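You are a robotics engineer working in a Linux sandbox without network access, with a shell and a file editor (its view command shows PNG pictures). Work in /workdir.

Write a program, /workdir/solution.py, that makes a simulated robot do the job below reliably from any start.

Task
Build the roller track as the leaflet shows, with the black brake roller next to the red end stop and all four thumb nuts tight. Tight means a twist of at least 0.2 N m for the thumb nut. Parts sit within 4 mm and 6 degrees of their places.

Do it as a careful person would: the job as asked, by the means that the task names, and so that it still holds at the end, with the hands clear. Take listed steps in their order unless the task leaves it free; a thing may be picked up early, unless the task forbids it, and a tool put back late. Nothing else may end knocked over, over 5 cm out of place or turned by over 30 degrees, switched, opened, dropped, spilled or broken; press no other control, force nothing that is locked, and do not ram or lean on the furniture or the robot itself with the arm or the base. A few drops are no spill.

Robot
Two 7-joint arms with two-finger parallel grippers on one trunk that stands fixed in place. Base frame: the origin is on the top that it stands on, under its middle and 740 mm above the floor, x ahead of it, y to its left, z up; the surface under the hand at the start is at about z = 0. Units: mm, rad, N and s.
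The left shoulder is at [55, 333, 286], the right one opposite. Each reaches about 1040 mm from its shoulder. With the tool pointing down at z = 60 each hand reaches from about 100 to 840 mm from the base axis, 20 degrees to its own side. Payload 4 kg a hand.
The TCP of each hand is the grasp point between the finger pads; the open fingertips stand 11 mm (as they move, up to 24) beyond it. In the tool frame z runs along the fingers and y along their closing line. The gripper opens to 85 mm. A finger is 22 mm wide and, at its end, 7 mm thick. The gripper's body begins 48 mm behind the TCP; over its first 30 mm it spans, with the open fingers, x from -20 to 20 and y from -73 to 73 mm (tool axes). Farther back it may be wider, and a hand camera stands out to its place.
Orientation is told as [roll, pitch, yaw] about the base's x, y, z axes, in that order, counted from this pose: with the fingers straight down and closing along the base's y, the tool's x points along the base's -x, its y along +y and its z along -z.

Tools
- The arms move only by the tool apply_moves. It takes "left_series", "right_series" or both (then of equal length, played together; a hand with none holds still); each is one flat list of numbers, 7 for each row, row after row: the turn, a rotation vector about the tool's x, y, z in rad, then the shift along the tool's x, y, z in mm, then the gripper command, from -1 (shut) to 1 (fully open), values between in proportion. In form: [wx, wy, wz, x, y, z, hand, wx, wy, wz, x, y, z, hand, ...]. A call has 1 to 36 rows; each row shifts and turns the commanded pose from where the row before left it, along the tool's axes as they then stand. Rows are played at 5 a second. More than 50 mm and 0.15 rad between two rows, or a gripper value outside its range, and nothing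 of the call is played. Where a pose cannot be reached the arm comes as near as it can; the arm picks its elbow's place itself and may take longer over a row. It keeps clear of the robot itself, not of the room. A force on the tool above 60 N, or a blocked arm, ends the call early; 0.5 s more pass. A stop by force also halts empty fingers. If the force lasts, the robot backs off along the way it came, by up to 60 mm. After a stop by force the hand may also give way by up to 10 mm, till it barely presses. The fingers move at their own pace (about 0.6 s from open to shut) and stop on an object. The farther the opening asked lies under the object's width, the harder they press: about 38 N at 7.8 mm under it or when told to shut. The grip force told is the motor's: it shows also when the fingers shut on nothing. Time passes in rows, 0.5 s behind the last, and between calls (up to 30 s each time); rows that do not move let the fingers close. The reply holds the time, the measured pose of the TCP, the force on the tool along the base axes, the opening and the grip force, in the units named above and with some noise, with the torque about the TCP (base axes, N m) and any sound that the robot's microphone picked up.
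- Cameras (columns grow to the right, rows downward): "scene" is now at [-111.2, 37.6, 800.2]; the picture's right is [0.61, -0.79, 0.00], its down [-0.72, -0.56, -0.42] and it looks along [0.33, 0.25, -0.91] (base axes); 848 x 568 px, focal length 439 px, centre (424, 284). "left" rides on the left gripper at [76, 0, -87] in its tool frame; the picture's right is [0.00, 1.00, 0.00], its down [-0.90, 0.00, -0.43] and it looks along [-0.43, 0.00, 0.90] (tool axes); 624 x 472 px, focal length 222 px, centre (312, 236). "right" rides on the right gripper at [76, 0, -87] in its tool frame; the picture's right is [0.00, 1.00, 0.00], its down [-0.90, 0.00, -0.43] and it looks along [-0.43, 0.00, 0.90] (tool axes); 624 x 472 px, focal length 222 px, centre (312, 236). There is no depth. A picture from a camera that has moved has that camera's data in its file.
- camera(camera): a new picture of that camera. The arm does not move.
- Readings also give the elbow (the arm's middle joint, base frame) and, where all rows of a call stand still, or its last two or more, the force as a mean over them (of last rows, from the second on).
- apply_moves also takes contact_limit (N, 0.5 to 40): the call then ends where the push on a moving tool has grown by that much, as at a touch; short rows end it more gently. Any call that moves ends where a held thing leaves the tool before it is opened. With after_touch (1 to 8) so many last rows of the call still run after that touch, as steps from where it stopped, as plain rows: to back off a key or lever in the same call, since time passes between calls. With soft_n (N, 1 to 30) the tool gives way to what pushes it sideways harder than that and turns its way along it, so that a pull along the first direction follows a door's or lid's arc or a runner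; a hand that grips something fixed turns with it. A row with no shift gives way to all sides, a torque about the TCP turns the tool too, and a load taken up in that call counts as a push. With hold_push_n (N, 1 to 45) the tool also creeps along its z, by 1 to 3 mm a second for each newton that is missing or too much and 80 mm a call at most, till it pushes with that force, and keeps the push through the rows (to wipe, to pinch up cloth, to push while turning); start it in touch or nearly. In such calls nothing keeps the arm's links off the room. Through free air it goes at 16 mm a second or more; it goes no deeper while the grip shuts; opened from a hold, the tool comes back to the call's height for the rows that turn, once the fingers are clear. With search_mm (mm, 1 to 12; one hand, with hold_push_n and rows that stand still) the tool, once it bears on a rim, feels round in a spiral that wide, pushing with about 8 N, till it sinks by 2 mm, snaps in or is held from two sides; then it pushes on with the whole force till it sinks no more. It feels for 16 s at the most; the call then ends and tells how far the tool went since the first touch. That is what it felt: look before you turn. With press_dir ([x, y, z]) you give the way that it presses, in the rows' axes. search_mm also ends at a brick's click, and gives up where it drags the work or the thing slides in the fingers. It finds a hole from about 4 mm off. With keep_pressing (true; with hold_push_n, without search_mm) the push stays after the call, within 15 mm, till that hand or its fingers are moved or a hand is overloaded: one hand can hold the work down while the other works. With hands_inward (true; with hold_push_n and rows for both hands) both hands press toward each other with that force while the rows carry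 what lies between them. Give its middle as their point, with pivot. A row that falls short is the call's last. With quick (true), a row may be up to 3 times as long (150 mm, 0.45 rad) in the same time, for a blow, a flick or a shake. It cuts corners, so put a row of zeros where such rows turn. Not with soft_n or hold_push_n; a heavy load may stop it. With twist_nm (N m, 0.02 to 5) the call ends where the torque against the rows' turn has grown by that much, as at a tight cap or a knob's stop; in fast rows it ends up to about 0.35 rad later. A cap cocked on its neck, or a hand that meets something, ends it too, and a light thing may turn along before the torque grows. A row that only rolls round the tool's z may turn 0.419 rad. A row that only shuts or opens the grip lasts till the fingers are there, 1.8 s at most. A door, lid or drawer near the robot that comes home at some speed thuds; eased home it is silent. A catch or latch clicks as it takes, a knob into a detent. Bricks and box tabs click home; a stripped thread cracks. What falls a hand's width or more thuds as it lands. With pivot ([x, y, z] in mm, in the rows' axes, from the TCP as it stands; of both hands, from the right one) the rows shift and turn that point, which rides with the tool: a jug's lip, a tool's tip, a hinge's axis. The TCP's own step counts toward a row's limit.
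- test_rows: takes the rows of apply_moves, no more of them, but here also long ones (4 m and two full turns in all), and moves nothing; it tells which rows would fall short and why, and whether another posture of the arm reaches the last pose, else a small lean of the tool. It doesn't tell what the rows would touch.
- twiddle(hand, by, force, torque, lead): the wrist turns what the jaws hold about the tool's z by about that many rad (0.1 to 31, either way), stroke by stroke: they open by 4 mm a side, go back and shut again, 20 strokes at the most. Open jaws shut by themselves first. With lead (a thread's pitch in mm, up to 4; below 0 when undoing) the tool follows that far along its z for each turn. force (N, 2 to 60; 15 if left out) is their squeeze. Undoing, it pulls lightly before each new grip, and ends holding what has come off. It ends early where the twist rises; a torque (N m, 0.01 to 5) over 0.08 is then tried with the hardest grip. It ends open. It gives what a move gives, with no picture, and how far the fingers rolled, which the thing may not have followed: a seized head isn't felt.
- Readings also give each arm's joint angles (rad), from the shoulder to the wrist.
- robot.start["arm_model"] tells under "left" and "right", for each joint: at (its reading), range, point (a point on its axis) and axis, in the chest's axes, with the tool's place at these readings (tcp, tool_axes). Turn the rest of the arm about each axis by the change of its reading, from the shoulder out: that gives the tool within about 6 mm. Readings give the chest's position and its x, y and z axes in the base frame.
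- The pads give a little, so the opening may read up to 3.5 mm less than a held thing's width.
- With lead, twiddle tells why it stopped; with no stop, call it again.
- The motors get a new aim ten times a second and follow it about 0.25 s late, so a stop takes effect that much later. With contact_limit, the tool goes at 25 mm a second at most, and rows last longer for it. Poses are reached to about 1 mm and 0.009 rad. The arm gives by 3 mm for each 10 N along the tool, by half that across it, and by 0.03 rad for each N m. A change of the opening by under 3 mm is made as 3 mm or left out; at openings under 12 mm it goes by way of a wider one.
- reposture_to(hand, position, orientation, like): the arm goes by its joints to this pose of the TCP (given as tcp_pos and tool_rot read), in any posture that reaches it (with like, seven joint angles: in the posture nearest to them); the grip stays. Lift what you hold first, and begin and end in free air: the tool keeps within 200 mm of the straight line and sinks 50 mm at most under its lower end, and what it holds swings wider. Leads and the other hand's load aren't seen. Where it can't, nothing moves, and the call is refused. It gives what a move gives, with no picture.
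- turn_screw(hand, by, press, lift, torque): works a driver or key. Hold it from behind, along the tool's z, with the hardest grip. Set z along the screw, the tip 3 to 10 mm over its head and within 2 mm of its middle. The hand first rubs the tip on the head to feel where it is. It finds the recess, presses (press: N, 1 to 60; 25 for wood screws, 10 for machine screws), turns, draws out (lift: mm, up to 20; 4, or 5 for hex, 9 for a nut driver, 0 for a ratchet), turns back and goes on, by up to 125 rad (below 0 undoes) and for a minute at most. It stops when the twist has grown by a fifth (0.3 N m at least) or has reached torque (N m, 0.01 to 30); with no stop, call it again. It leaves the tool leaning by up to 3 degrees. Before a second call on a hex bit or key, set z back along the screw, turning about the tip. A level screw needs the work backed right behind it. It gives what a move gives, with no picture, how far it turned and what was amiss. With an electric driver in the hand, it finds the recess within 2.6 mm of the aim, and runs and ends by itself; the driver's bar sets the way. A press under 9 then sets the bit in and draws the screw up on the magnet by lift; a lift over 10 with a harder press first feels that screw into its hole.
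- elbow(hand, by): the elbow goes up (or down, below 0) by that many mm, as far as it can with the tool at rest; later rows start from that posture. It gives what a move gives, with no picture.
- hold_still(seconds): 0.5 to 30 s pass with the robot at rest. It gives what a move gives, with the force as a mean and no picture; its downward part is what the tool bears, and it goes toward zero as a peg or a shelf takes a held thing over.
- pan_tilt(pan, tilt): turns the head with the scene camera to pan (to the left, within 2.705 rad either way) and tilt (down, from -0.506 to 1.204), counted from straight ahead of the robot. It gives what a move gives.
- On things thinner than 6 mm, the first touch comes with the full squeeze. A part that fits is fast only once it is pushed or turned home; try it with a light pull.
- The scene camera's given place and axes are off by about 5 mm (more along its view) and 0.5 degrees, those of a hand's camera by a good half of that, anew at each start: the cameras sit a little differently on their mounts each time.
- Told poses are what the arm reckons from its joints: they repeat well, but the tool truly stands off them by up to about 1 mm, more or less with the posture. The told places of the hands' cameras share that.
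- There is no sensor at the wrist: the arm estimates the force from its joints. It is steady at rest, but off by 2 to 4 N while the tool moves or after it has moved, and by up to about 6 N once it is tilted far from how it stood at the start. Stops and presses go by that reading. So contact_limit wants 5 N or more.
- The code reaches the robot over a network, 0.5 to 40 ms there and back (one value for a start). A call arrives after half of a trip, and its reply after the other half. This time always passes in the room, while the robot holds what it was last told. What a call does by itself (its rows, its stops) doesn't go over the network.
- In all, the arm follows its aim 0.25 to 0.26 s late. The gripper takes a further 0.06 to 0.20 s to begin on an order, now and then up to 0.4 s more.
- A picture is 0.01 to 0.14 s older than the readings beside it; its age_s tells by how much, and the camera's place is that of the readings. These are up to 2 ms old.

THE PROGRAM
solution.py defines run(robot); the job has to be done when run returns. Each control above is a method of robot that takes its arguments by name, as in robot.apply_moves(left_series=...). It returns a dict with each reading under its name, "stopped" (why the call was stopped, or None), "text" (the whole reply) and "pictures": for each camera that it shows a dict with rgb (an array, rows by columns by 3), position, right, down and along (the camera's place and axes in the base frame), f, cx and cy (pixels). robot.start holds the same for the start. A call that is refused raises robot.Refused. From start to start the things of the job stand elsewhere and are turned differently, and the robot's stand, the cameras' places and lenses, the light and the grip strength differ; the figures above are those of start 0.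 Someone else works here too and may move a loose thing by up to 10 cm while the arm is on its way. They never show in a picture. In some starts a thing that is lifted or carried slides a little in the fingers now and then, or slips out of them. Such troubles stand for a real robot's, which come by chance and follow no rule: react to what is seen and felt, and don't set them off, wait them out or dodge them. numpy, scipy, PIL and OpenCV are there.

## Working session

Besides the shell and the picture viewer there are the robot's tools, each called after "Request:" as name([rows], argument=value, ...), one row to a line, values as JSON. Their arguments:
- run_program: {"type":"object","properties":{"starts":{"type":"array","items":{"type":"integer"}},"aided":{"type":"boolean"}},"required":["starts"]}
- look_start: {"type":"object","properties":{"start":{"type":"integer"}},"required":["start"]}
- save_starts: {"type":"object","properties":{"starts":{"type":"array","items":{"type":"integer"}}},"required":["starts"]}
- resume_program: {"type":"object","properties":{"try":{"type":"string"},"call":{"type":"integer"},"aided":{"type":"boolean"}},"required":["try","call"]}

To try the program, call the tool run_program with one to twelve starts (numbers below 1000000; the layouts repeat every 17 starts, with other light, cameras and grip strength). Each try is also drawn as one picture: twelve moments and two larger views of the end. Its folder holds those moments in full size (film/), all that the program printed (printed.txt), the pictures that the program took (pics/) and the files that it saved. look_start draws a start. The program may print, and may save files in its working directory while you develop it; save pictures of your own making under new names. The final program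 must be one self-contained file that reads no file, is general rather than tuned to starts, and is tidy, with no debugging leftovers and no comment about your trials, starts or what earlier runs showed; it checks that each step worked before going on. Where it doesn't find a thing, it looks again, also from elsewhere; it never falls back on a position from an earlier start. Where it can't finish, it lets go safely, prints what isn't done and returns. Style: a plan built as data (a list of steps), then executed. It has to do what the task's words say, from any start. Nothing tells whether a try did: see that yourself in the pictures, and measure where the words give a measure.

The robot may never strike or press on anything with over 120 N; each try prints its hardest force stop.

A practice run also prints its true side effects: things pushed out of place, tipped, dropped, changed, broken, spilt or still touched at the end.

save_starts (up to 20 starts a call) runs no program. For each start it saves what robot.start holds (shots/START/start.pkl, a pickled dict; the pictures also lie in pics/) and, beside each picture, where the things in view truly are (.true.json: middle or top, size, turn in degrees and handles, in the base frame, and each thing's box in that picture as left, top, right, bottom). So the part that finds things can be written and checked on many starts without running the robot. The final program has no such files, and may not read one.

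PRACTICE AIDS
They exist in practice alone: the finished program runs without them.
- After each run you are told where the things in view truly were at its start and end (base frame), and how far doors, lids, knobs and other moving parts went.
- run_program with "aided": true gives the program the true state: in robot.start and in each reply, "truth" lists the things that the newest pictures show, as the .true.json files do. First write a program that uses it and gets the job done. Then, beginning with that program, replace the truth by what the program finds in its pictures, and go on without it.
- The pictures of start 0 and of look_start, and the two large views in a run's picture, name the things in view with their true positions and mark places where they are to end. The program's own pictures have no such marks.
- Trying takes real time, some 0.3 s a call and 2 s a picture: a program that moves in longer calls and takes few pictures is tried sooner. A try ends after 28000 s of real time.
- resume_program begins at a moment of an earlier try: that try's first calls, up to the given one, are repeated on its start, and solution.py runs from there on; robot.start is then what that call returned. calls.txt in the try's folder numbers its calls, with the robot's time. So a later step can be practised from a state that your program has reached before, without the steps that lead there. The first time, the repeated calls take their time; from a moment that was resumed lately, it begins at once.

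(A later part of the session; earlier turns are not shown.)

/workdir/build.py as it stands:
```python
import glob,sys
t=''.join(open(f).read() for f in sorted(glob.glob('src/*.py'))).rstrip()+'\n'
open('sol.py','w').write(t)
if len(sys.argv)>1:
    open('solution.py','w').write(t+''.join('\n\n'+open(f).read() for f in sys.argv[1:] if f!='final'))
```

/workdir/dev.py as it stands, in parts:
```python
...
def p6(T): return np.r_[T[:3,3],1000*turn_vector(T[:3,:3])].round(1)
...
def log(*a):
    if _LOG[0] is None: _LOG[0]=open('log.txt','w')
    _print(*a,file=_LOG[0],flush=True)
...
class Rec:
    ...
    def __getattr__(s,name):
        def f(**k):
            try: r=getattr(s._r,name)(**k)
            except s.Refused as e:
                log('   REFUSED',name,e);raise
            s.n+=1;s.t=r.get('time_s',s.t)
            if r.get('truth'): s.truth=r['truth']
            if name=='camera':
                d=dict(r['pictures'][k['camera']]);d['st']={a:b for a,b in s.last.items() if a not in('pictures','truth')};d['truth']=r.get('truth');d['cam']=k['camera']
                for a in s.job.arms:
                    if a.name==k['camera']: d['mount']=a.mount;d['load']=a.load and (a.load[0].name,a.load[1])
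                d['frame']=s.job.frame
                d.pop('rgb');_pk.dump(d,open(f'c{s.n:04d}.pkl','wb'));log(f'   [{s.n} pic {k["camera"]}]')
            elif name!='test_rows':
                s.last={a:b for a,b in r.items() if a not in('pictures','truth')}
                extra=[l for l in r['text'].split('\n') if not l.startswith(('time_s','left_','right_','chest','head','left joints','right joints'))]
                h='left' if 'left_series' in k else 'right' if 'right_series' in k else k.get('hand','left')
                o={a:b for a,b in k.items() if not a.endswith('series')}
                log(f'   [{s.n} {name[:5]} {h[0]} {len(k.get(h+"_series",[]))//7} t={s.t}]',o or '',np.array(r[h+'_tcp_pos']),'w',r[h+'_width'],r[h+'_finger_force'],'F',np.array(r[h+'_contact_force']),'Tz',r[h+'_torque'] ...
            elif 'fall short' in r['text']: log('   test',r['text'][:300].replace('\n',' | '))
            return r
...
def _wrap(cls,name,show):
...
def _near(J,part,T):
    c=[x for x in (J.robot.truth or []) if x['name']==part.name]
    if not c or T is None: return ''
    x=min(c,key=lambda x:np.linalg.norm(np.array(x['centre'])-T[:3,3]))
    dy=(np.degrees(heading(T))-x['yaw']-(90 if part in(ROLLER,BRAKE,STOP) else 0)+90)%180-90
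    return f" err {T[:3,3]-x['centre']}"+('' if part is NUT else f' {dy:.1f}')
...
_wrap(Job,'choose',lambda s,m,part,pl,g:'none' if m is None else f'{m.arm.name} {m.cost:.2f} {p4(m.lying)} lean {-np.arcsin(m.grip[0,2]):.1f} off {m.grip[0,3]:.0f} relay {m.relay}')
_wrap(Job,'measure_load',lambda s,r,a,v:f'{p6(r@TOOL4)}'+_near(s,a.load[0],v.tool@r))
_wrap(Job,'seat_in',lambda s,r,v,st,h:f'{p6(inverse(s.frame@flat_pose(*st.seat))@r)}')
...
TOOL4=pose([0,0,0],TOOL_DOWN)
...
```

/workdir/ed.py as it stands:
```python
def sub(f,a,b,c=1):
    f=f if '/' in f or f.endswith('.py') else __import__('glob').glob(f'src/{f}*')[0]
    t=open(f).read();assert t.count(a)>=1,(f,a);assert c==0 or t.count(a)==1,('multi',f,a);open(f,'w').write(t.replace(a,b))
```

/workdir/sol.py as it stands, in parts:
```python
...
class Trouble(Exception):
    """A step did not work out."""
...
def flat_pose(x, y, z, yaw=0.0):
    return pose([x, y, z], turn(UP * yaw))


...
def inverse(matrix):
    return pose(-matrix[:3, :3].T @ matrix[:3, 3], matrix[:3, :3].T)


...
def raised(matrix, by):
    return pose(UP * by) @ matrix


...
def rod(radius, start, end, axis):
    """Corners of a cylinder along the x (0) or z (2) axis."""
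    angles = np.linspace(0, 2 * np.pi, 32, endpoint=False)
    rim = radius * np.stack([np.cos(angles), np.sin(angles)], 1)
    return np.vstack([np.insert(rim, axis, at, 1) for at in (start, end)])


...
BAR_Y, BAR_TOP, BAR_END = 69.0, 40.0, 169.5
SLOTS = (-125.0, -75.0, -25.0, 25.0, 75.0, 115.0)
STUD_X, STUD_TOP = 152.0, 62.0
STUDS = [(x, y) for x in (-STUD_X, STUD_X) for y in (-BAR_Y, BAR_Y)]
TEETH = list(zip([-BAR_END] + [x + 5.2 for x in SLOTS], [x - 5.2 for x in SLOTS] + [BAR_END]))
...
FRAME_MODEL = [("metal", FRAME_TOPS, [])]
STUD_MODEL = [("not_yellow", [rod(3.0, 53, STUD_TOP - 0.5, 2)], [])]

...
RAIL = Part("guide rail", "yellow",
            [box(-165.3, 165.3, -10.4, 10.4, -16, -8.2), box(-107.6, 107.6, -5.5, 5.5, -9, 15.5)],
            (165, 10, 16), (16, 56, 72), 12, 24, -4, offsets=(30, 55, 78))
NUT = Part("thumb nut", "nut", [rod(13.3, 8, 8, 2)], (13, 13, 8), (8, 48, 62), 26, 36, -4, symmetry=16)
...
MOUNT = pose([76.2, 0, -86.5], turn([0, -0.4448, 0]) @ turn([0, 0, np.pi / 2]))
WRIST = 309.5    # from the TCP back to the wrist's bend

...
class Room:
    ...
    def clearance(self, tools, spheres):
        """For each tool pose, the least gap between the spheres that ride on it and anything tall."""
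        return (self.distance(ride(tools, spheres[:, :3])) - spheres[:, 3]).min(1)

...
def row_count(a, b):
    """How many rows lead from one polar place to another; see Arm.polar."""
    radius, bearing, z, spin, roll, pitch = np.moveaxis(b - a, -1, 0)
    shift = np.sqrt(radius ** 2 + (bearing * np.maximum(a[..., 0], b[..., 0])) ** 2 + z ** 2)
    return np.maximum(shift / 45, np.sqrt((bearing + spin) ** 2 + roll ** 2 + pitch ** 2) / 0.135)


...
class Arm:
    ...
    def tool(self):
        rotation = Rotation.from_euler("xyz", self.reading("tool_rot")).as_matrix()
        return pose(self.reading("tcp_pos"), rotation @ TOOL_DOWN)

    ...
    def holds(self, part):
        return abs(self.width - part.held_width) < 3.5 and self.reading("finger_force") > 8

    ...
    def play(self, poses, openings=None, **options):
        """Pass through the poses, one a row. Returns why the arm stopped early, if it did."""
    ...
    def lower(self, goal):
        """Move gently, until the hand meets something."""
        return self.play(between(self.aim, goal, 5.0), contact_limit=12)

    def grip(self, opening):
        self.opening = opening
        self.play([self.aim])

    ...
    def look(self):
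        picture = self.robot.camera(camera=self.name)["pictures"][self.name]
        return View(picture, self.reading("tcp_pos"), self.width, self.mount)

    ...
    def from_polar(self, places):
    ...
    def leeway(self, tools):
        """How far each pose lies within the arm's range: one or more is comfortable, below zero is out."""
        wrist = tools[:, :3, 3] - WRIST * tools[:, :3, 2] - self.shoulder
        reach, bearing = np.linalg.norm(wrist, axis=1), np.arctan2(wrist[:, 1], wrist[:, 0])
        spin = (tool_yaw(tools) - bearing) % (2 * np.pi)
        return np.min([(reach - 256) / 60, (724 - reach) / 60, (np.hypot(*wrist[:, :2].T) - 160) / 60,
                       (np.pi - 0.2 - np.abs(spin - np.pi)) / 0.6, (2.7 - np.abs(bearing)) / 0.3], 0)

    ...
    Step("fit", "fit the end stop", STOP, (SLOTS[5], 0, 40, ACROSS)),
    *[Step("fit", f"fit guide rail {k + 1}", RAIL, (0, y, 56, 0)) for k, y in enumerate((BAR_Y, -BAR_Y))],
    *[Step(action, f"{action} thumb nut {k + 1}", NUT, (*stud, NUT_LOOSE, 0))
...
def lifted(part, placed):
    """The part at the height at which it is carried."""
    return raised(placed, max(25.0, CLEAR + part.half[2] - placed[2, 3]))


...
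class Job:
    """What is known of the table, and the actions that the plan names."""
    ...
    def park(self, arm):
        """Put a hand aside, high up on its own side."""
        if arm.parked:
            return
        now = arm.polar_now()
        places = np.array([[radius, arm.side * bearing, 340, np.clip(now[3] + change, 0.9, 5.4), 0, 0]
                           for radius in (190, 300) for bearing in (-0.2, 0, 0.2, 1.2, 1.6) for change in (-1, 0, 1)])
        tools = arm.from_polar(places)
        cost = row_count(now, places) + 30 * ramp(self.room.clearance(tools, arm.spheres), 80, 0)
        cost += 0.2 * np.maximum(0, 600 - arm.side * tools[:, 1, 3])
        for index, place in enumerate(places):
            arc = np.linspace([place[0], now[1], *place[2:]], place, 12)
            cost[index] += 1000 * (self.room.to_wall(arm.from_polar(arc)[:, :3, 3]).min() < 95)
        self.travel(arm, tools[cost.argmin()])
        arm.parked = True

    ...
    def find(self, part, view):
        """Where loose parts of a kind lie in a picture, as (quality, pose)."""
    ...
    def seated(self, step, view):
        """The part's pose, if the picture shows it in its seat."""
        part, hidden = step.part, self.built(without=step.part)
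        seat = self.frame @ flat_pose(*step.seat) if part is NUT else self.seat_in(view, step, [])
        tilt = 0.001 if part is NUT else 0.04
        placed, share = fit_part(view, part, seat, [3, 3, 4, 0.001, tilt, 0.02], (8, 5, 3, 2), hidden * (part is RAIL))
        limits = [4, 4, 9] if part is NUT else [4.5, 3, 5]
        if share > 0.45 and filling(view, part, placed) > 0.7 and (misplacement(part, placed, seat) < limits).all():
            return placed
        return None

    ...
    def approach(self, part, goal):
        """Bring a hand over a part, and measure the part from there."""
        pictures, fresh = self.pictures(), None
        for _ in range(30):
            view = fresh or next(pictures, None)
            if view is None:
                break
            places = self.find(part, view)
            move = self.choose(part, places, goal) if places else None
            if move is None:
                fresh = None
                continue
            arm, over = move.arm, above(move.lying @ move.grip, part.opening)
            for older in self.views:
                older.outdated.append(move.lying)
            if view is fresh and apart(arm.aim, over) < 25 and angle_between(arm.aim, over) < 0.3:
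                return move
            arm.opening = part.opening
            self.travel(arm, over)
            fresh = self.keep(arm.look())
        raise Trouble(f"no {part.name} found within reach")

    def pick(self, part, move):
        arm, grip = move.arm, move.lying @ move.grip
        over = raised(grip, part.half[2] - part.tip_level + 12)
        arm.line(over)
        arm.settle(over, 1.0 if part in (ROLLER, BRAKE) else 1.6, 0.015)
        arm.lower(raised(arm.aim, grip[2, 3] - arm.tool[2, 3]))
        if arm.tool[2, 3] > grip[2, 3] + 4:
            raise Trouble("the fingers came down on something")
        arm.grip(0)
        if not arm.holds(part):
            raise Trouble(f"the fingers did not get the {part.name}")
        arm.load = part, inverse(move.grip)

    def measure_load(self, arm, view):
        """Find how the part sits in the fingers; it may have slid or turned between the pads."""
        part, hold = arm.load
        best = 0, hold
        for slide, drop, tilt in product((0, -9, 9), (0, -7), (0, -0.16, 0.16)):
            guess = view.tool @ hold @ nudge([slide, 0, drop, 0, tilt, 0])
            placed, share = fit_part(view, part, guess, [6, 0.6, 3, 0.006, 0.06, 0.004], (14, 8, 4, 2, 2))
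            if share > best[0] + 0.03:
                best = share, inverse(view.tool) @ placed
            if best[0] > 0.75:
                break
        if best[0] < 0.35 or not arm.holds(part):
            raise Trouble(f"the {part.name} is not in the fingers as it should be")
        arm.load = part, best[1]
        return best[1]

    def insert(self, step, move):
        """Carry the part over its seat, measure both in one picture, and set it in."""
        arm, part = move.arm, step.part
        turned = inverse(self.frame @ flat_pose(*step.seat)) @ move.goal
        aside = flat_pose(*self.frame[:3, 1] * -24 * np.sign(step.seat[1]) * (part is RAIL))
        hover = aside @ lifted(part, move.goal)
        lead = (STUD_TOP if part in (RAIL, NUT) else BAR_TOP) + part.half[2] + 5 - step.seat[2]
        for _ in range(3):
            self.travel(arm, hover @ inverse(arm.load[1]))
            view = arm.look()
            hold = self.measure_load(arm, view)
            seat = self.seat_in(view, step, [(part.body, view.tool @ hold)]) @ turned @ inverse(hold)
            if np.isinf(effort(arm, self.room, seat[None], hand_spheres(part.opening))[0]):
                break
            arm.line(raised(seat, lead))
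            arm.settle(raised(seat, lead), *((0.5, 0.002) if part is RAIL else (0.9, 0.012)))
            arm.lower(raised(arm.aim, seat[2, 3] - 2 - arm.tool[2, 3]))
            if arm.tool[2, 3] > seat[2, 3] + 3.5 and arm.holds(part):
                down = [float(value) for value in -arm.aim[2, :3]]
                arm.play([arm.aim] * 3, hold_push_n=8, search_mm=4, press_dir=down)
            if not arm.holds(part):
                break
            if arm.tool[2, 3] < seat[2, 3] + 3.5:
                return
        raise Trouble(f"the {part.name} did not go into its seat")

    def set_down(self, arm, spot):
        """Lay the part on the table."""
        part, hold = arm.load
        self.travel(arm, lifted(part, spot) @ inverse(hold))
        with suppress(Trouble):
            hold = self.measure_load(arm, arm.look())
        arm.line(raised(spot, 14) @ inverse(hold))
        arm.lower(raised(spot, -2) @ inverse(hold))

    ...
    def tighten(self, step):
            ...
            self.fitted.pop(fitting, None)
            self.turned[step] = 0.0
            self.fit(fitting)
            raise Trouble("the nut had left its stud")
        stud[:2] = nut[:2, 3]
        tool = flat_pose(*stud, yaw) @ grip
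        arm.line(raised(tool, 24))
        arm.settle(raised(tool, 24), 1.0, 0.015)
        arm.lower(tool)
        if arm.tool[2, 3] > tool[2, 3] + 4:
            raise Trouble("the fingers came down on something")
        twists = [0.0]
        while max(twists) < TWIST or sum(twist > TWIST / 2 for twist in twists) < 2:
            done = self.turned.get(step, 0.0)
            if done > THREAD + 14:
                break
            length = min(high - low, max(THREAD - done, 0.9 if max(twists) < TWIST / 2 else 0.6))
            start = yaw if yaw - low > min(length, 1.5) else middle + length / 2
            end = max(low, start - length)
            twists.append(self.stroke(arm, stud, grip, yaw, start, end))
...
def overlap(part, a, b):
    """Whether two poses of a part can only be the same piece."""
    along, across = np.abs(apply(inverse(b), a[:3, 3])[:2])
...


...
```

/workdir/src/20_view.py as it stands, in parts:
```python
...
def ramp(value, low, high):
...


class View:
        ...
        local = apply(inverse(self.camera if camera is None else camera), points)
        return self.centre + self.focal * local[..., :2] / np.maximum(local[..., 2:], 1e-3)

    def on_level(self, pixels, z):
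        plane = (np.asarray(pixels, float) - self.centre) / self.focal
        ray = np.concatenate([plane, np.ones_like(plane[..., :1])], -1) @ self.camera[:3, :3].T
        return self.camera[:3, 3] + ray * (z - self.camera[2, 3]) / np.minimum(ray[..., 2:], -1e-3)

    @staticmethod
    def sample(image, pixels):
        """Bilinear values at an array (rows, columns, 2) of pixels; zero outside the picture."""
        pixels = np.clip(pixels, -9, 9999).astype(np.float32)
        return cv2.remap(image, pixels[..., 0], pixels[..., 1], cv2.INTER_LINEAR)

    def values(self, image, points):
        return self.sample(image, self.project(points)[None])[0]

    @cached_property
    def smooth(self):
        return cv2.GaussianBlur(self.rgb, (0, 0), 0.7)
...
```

```bash
cd /workdir && python3 - <<'EOF'
from ed import sub
sub('15','STUD_X, STUD_TOP = 152.0, 62.0\nSTUDS = [(x, y) for x in (-STUD_X, STUD_X) for y in (-BAR_Y, BAR_Y)]','STUD_X, STUD_Y, STUD_TOP = 152.0, 68.0, 62.0\nSTUDS = [(x, y) for x in (-STUD_X, STUD_X) for y in (-STUD_Y, STUD_Y)]')
sub('15','rod(3.0, 53, STUD_TOP - 0.5, 2)','rod(2.6, 52, STUD_TOP - 0.5, 2)')
sub('60','enumerate((BAR_Y, -BAR_Y))','enumerate((STUD_Y, -STUD_Y))')
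sub('60','''        places = np.array([[radius, arm.side * bearing, 340, np.clip(now[3] + change, 0.9, 5.4), 0, 0]
                           for radius in (190, 300) for bearing in (-0.2, 0, 0.2, 1.2, 1.6) for change in (-1, 0, 1)])
        tools = arm.from_polar(places)
        cost = row_count(now, places) + 30 * ramp(self.room.clearance(tools, arm.spheres), 80, 0)
        cost += 0.2 * np.maximum(0, 600 - arm.side * tools[:, 1, 3])
''','''        spots = [(430, bearing, 310) for bearing in (1.0, 1.4, 1.9)] + [(190, bearing, 340) for bearing in (-0.2, 0, 0.2)]
        places = np.array([[radius, arm.side * bearing, z, np.clip(now[3] + change, 1.2, 5.1), 0, 0]
                           for radius, bearing, z in spots for change in (-1, 0, 1)])
        tools = arm.from_polar(places)
        cost = row_count(now, places) + 30 * ramp(self.room.clearance(tools, arm.spheres), 80, 0)
        cost += 100 * (places[:, 0] < 300) + 30 * ramp(np.linalg.norm((tools - self.frame)[:, :2, 3], axis=1), 600, 300)
''')
sub('60','''            places = self.find(part, view)
''','''            places = self.find(part, view)
            if view is fresh:
                places = [place for place in places if overlap(part, place[1], move.lying)] or places
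''')
sub('60','''        arm.lower(raised(arm.aim, grip[2, 3] - arm.tool[2, 3]))
        if arm.tool[2, 3] > grip[2, 3] + 4:
            raise Trouble("the fingers came down on something")
        arm.grip(0)
        if not arm.holds(part):
            raise Trouble(f"the fingers did not get the {part.name}")
        arm.load = part, inverse(move.grip)
''','''        arm.reach_down(grip[2, 3])
        arm.grip(0)
        if not arm.holds(part):
            raise Trouble(f"the fingers did not get the {part.name}")
        arm.load = part, self.measure_load(arm.look(), part, inverse(move.grip))
''')
sub('60','''    def measure_load(self, arm, view):
        """Find how the part sits in the fingers; it may have slid or turned between the pads."""
        part, hold = arm.load
''','''    @staticmethod
    def measure_load(view, part, hold):
        """Find how the part sits in the fingers; it may have slid or turned between the pads."""
''')
sub('60','''        if best[0] < 0.35 or not arm.holds(part):
            raise Trouble(f"the {part.name} is not in the fingers as it should be")
        arm.load = part, best[1]
''','''        if best[0] < 0.35:
            raise Trouble(f"the {part.name} is not in the fingers as it should be")
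''')
sub('60','''        aside = flat_pose(*self.frame[:3, 1] * -24 * np.sign(step.seat[1]) * (part is RAIL))
        hover = aside @ lifted(part, move.goal)
''','''        hover = lifted(part, move.goal) @ flat_pose(22 * (part is NUT), 0, 0)
        hover[:3, 3] -= self.frame[:3, 1] * 24 * np.sign(step.seat[1]) * (part is RAIL)
''')
sub('60','''            hold = self.measure_load(arm, view)
''','''            hold = self.measure_load(view, *arm.load)
            arm.load = part, hold
''')
sub('60','''            if arm.tool[2, 3] > seat[2, 3] + 3.5 and arm.holds(part):
                down = [float(value) for value in -arm.aim[2, :3]]
                arm.play([arm.aim] * 3, hold_push_n=8, search_mm=4, press_dir=down)
''','''            for search in ({}, {"search_mm": 4}):
                if arm.tool[2, 3] > seat[2, 3] + 2.5 and arm.holds(part):
                    arm.play([arm.aim] * 4, hold_push_n=8, press_dir=(-arm.aim[2, :3]).tolist(), **search)
''')
sub('60','hold = self.measure_load(arm, arm.look())','hold = self.measure_load(arm.look(), part, hold)')
sub('60','''        arm.lower(tool)
        if arm.tool[2, 3] > tool[2, 3] + 4:
            raise Trouble("the fingers came down on something")
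''','''        arm.reach_down(tool[2, 3])
''')
sub('60','[4.5, 3, 5]','[4.5, 3, 6]')
sub('50','''    def grip(self, opening):''','''    def reach_down(self, z):
        """Lower the open fingers to a height; they may brush against something on the way."""
        for _ in range(2):
            self.lower(raised(self.aim, z - self.tool[2, 3]))
            if self.tool[2, 3] < z + 3:
                return
        raise Trouble("the fingers came down on something")

    def grip(self, opening):''')
sub('50','''        return np.min([(reach - 256) / 60,''','''        upright = np.arctan2(np.hypot(*wrist[:, :2].T), wrist[:, 2]) - np.arccos(np.minimum(
            (UPPER_ARM ** 2 + reach ** 2 - FOREARM ** 2) / (2 * UPPER_ARM * reach), 1))
        return np.min([np.maximum(upright / 0.2, 0.1), (reach - 256) / 60,''')
sub('15',"WRIST = 309.5    # from the TCP back to the wrist's bend","UPPER_ARM, FOREARM, WRIST = 420.8, 314.3, 309.5    # from the shoulder to the elbow, to the wrist, to the TCP")
sub('dev.py',"_wrap(Job,'measure_load',lambda s,r,a,v:f'{p6(r@TOOL4)}'+_near(s,a.load[0],v.tool@r))","""_ml=Job.measure_load
def _m(s,v,part,hold):
    r=_ml(v,part,hold);log('   measure_load',p6(r@TOOL4),'change',p6(inverse(hold)@r)[[0,2,4]],_near(s,part,v.tool@r));return r
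Job.measure_load=_m""")
sub('dev.py',"""r[h+'_torque'][2],' | '""","""r[h+'_torque'][2],'q',np.array(r[h+'_joint angles'])[[0,1,2,6]],' | '""")
EOF
python3 build.py dev.py && python3 mock.py 2>&1 | cut -c1-250
```

```text
0 calr96/93/98/96 call98/100/100/96 trL trL trL-0.2 trL-0.2 brL-0.2 enL-0.2 guL guL-0.4(2.2) thL [l4.8] thL [l4.8] thR [r4.8] thR-0.4 [r4.8] | rows 684 gap 26 top 141 2s
1 calr95/100/100/98 call100/96/100/96 trL trL-0.2 trR trR brR enR guR guR thR [r4.8] thR-0.2 [r4.8] thR-0.4 [l4.8] th missing [l4.8] | rows 703 gap 29 top 139 2s
2 calr100/96/98/96 call96/98/100/100 trL-0.2 trL-0.2 trL-0.2 trL-0.2 brL enL guL guR thR+0.4 [l2.8-0.4] thL [l4.8] thL [l4.8] thR-0.2 [r4.8] | rows 820 gap 27 top 139 2s
3 calr100/100/100/96 call100/99/100/96 trL trL trL trL brL enR guR guR-0.2 thR [r4.8] thR-0.2 [r4.8] thL-0.2(2.3) [l4.8] thL+0.4(2.3) [l4.8] | rows 712 gap 13 top 139 2s
4 calr95/88/98/96 call97/100/100/98 trL trL trL trL-0.2 brL enL-0.2 guL guL-0.2 thL [l4.8] thL [l4.8] thR [r4.8] thR [r4.8] | rows 646 gap 32 top 141 2s
5 calr95/91/98/96 call98/95/100/97 trL trL-0.2 trL-0.2 trL-0.2(2.0) brL-0.4(2.0) enR guL guL-0.4 thL [l4.8] thL [l4.8] thR [r3.0] thR-0.2 [r4.8] | rows 744 gap 28 top 139 2s
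6 calr94/88/89/96 call100/99/100/96 trL trL trL trL brL-0.2 enL-0.2 guL guL thL [l4.8] thL [l4.8] thR [r4.8] thR-0.2 [r4.8] | rows 680 gap 39 top 141 2s
7 calr100/99/100/96 call93/100/97/100 trL-0.2 trL-0.2 trL trL brL enL guL guL thR [r4.8] thR+0.2 [l4.8] thL [l4.8] thL-0.2 [l4.8] | rows 717 gap 28 top 139 2s
8 calr100/96/98/96 call95/100/99/100 trL-0.2 trL-0.2 trL-0.2 trL-0.2 brL enL guL guR(2.1) thR+0.4 [l3.0-0.4] thL [l4.8] thL [l4.8] thL [l4.8] | rows 711 gap 16 top 139 2s
9 calr100/100/100/96 call96/100/99/100 trR trR trL-0.4(2.8) trL-0.4(2.3) brL-0.4(2.5) enL guL guL thR [r4.8] thR-0.2 [r2.6] thR-0.2 [r4.8] thL-0.2 [l4.8] | rows 747 gap 23 top 139 2s
10 calr100/100/100/96 call96/100/97/100 trL trL trL-0.2 trL-0.2 brL-0.2 enL guL guL thL-0.2 [r4.8] thR [r4.8] thL [l4.8] thL-0.2 [l4.8] | rows 710 gap 23 top 139 2s
11 calr100/100/100/96 call96/100/97/100 trL trL trL trL brL enL guL guL thL-0.2 [r4.8] thL [l4.8] thL [l4.8] thL [l4.8] | rows 710 gap 24 top 139 2s
12 calr96/82/86/96 call96/100/100/95 trL trL trL trL brL enL guL guL thL-0.2 [l4.8] thL-0.4 [l4.8] thL-0.4 [r4.8] thR+0.4 [l4.8] | rows 714 gap 29 top 139 2s
13 calr100/98/100/96 call100/100/100/96 trL-0.2 trL-0.2 trL-0.2 trL-0.2 brL-0.2 enR guR guR thR-0.2 [r4.8] thL [l4.8] thL-0.2 [l4.8] thL-0.2 [l4.8] | rows 769 gap 21 top 139 2s
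14 calr100/98/100/96 call100/98/96/100 trL trL trR trR-0.2(2.2) brR enR guR guR thR-0.2 [r4.8] thR [r4.8] thR [r4.8] thR [r4.8] | rows 642 gap 18 top 139 2s
15 calr96/96/100/96 call100/98/96/100 trL trL+0.2 trR trR brR enR guR guR thR [r3.3] thR [r4.8] thR [r4.8] thR [r4.8] | rows 636 gap 14 top 139 2s
16 calr100/98/100/95 call100/96/100/95 trL trL trL trL brL enR guR guR thR [r4.8] thR-0.4 [r4.8] thR-0.4 [l4.8] thL-0.2(2.1) [l4.8] | rows 771 gap 22 top 139 2s
```

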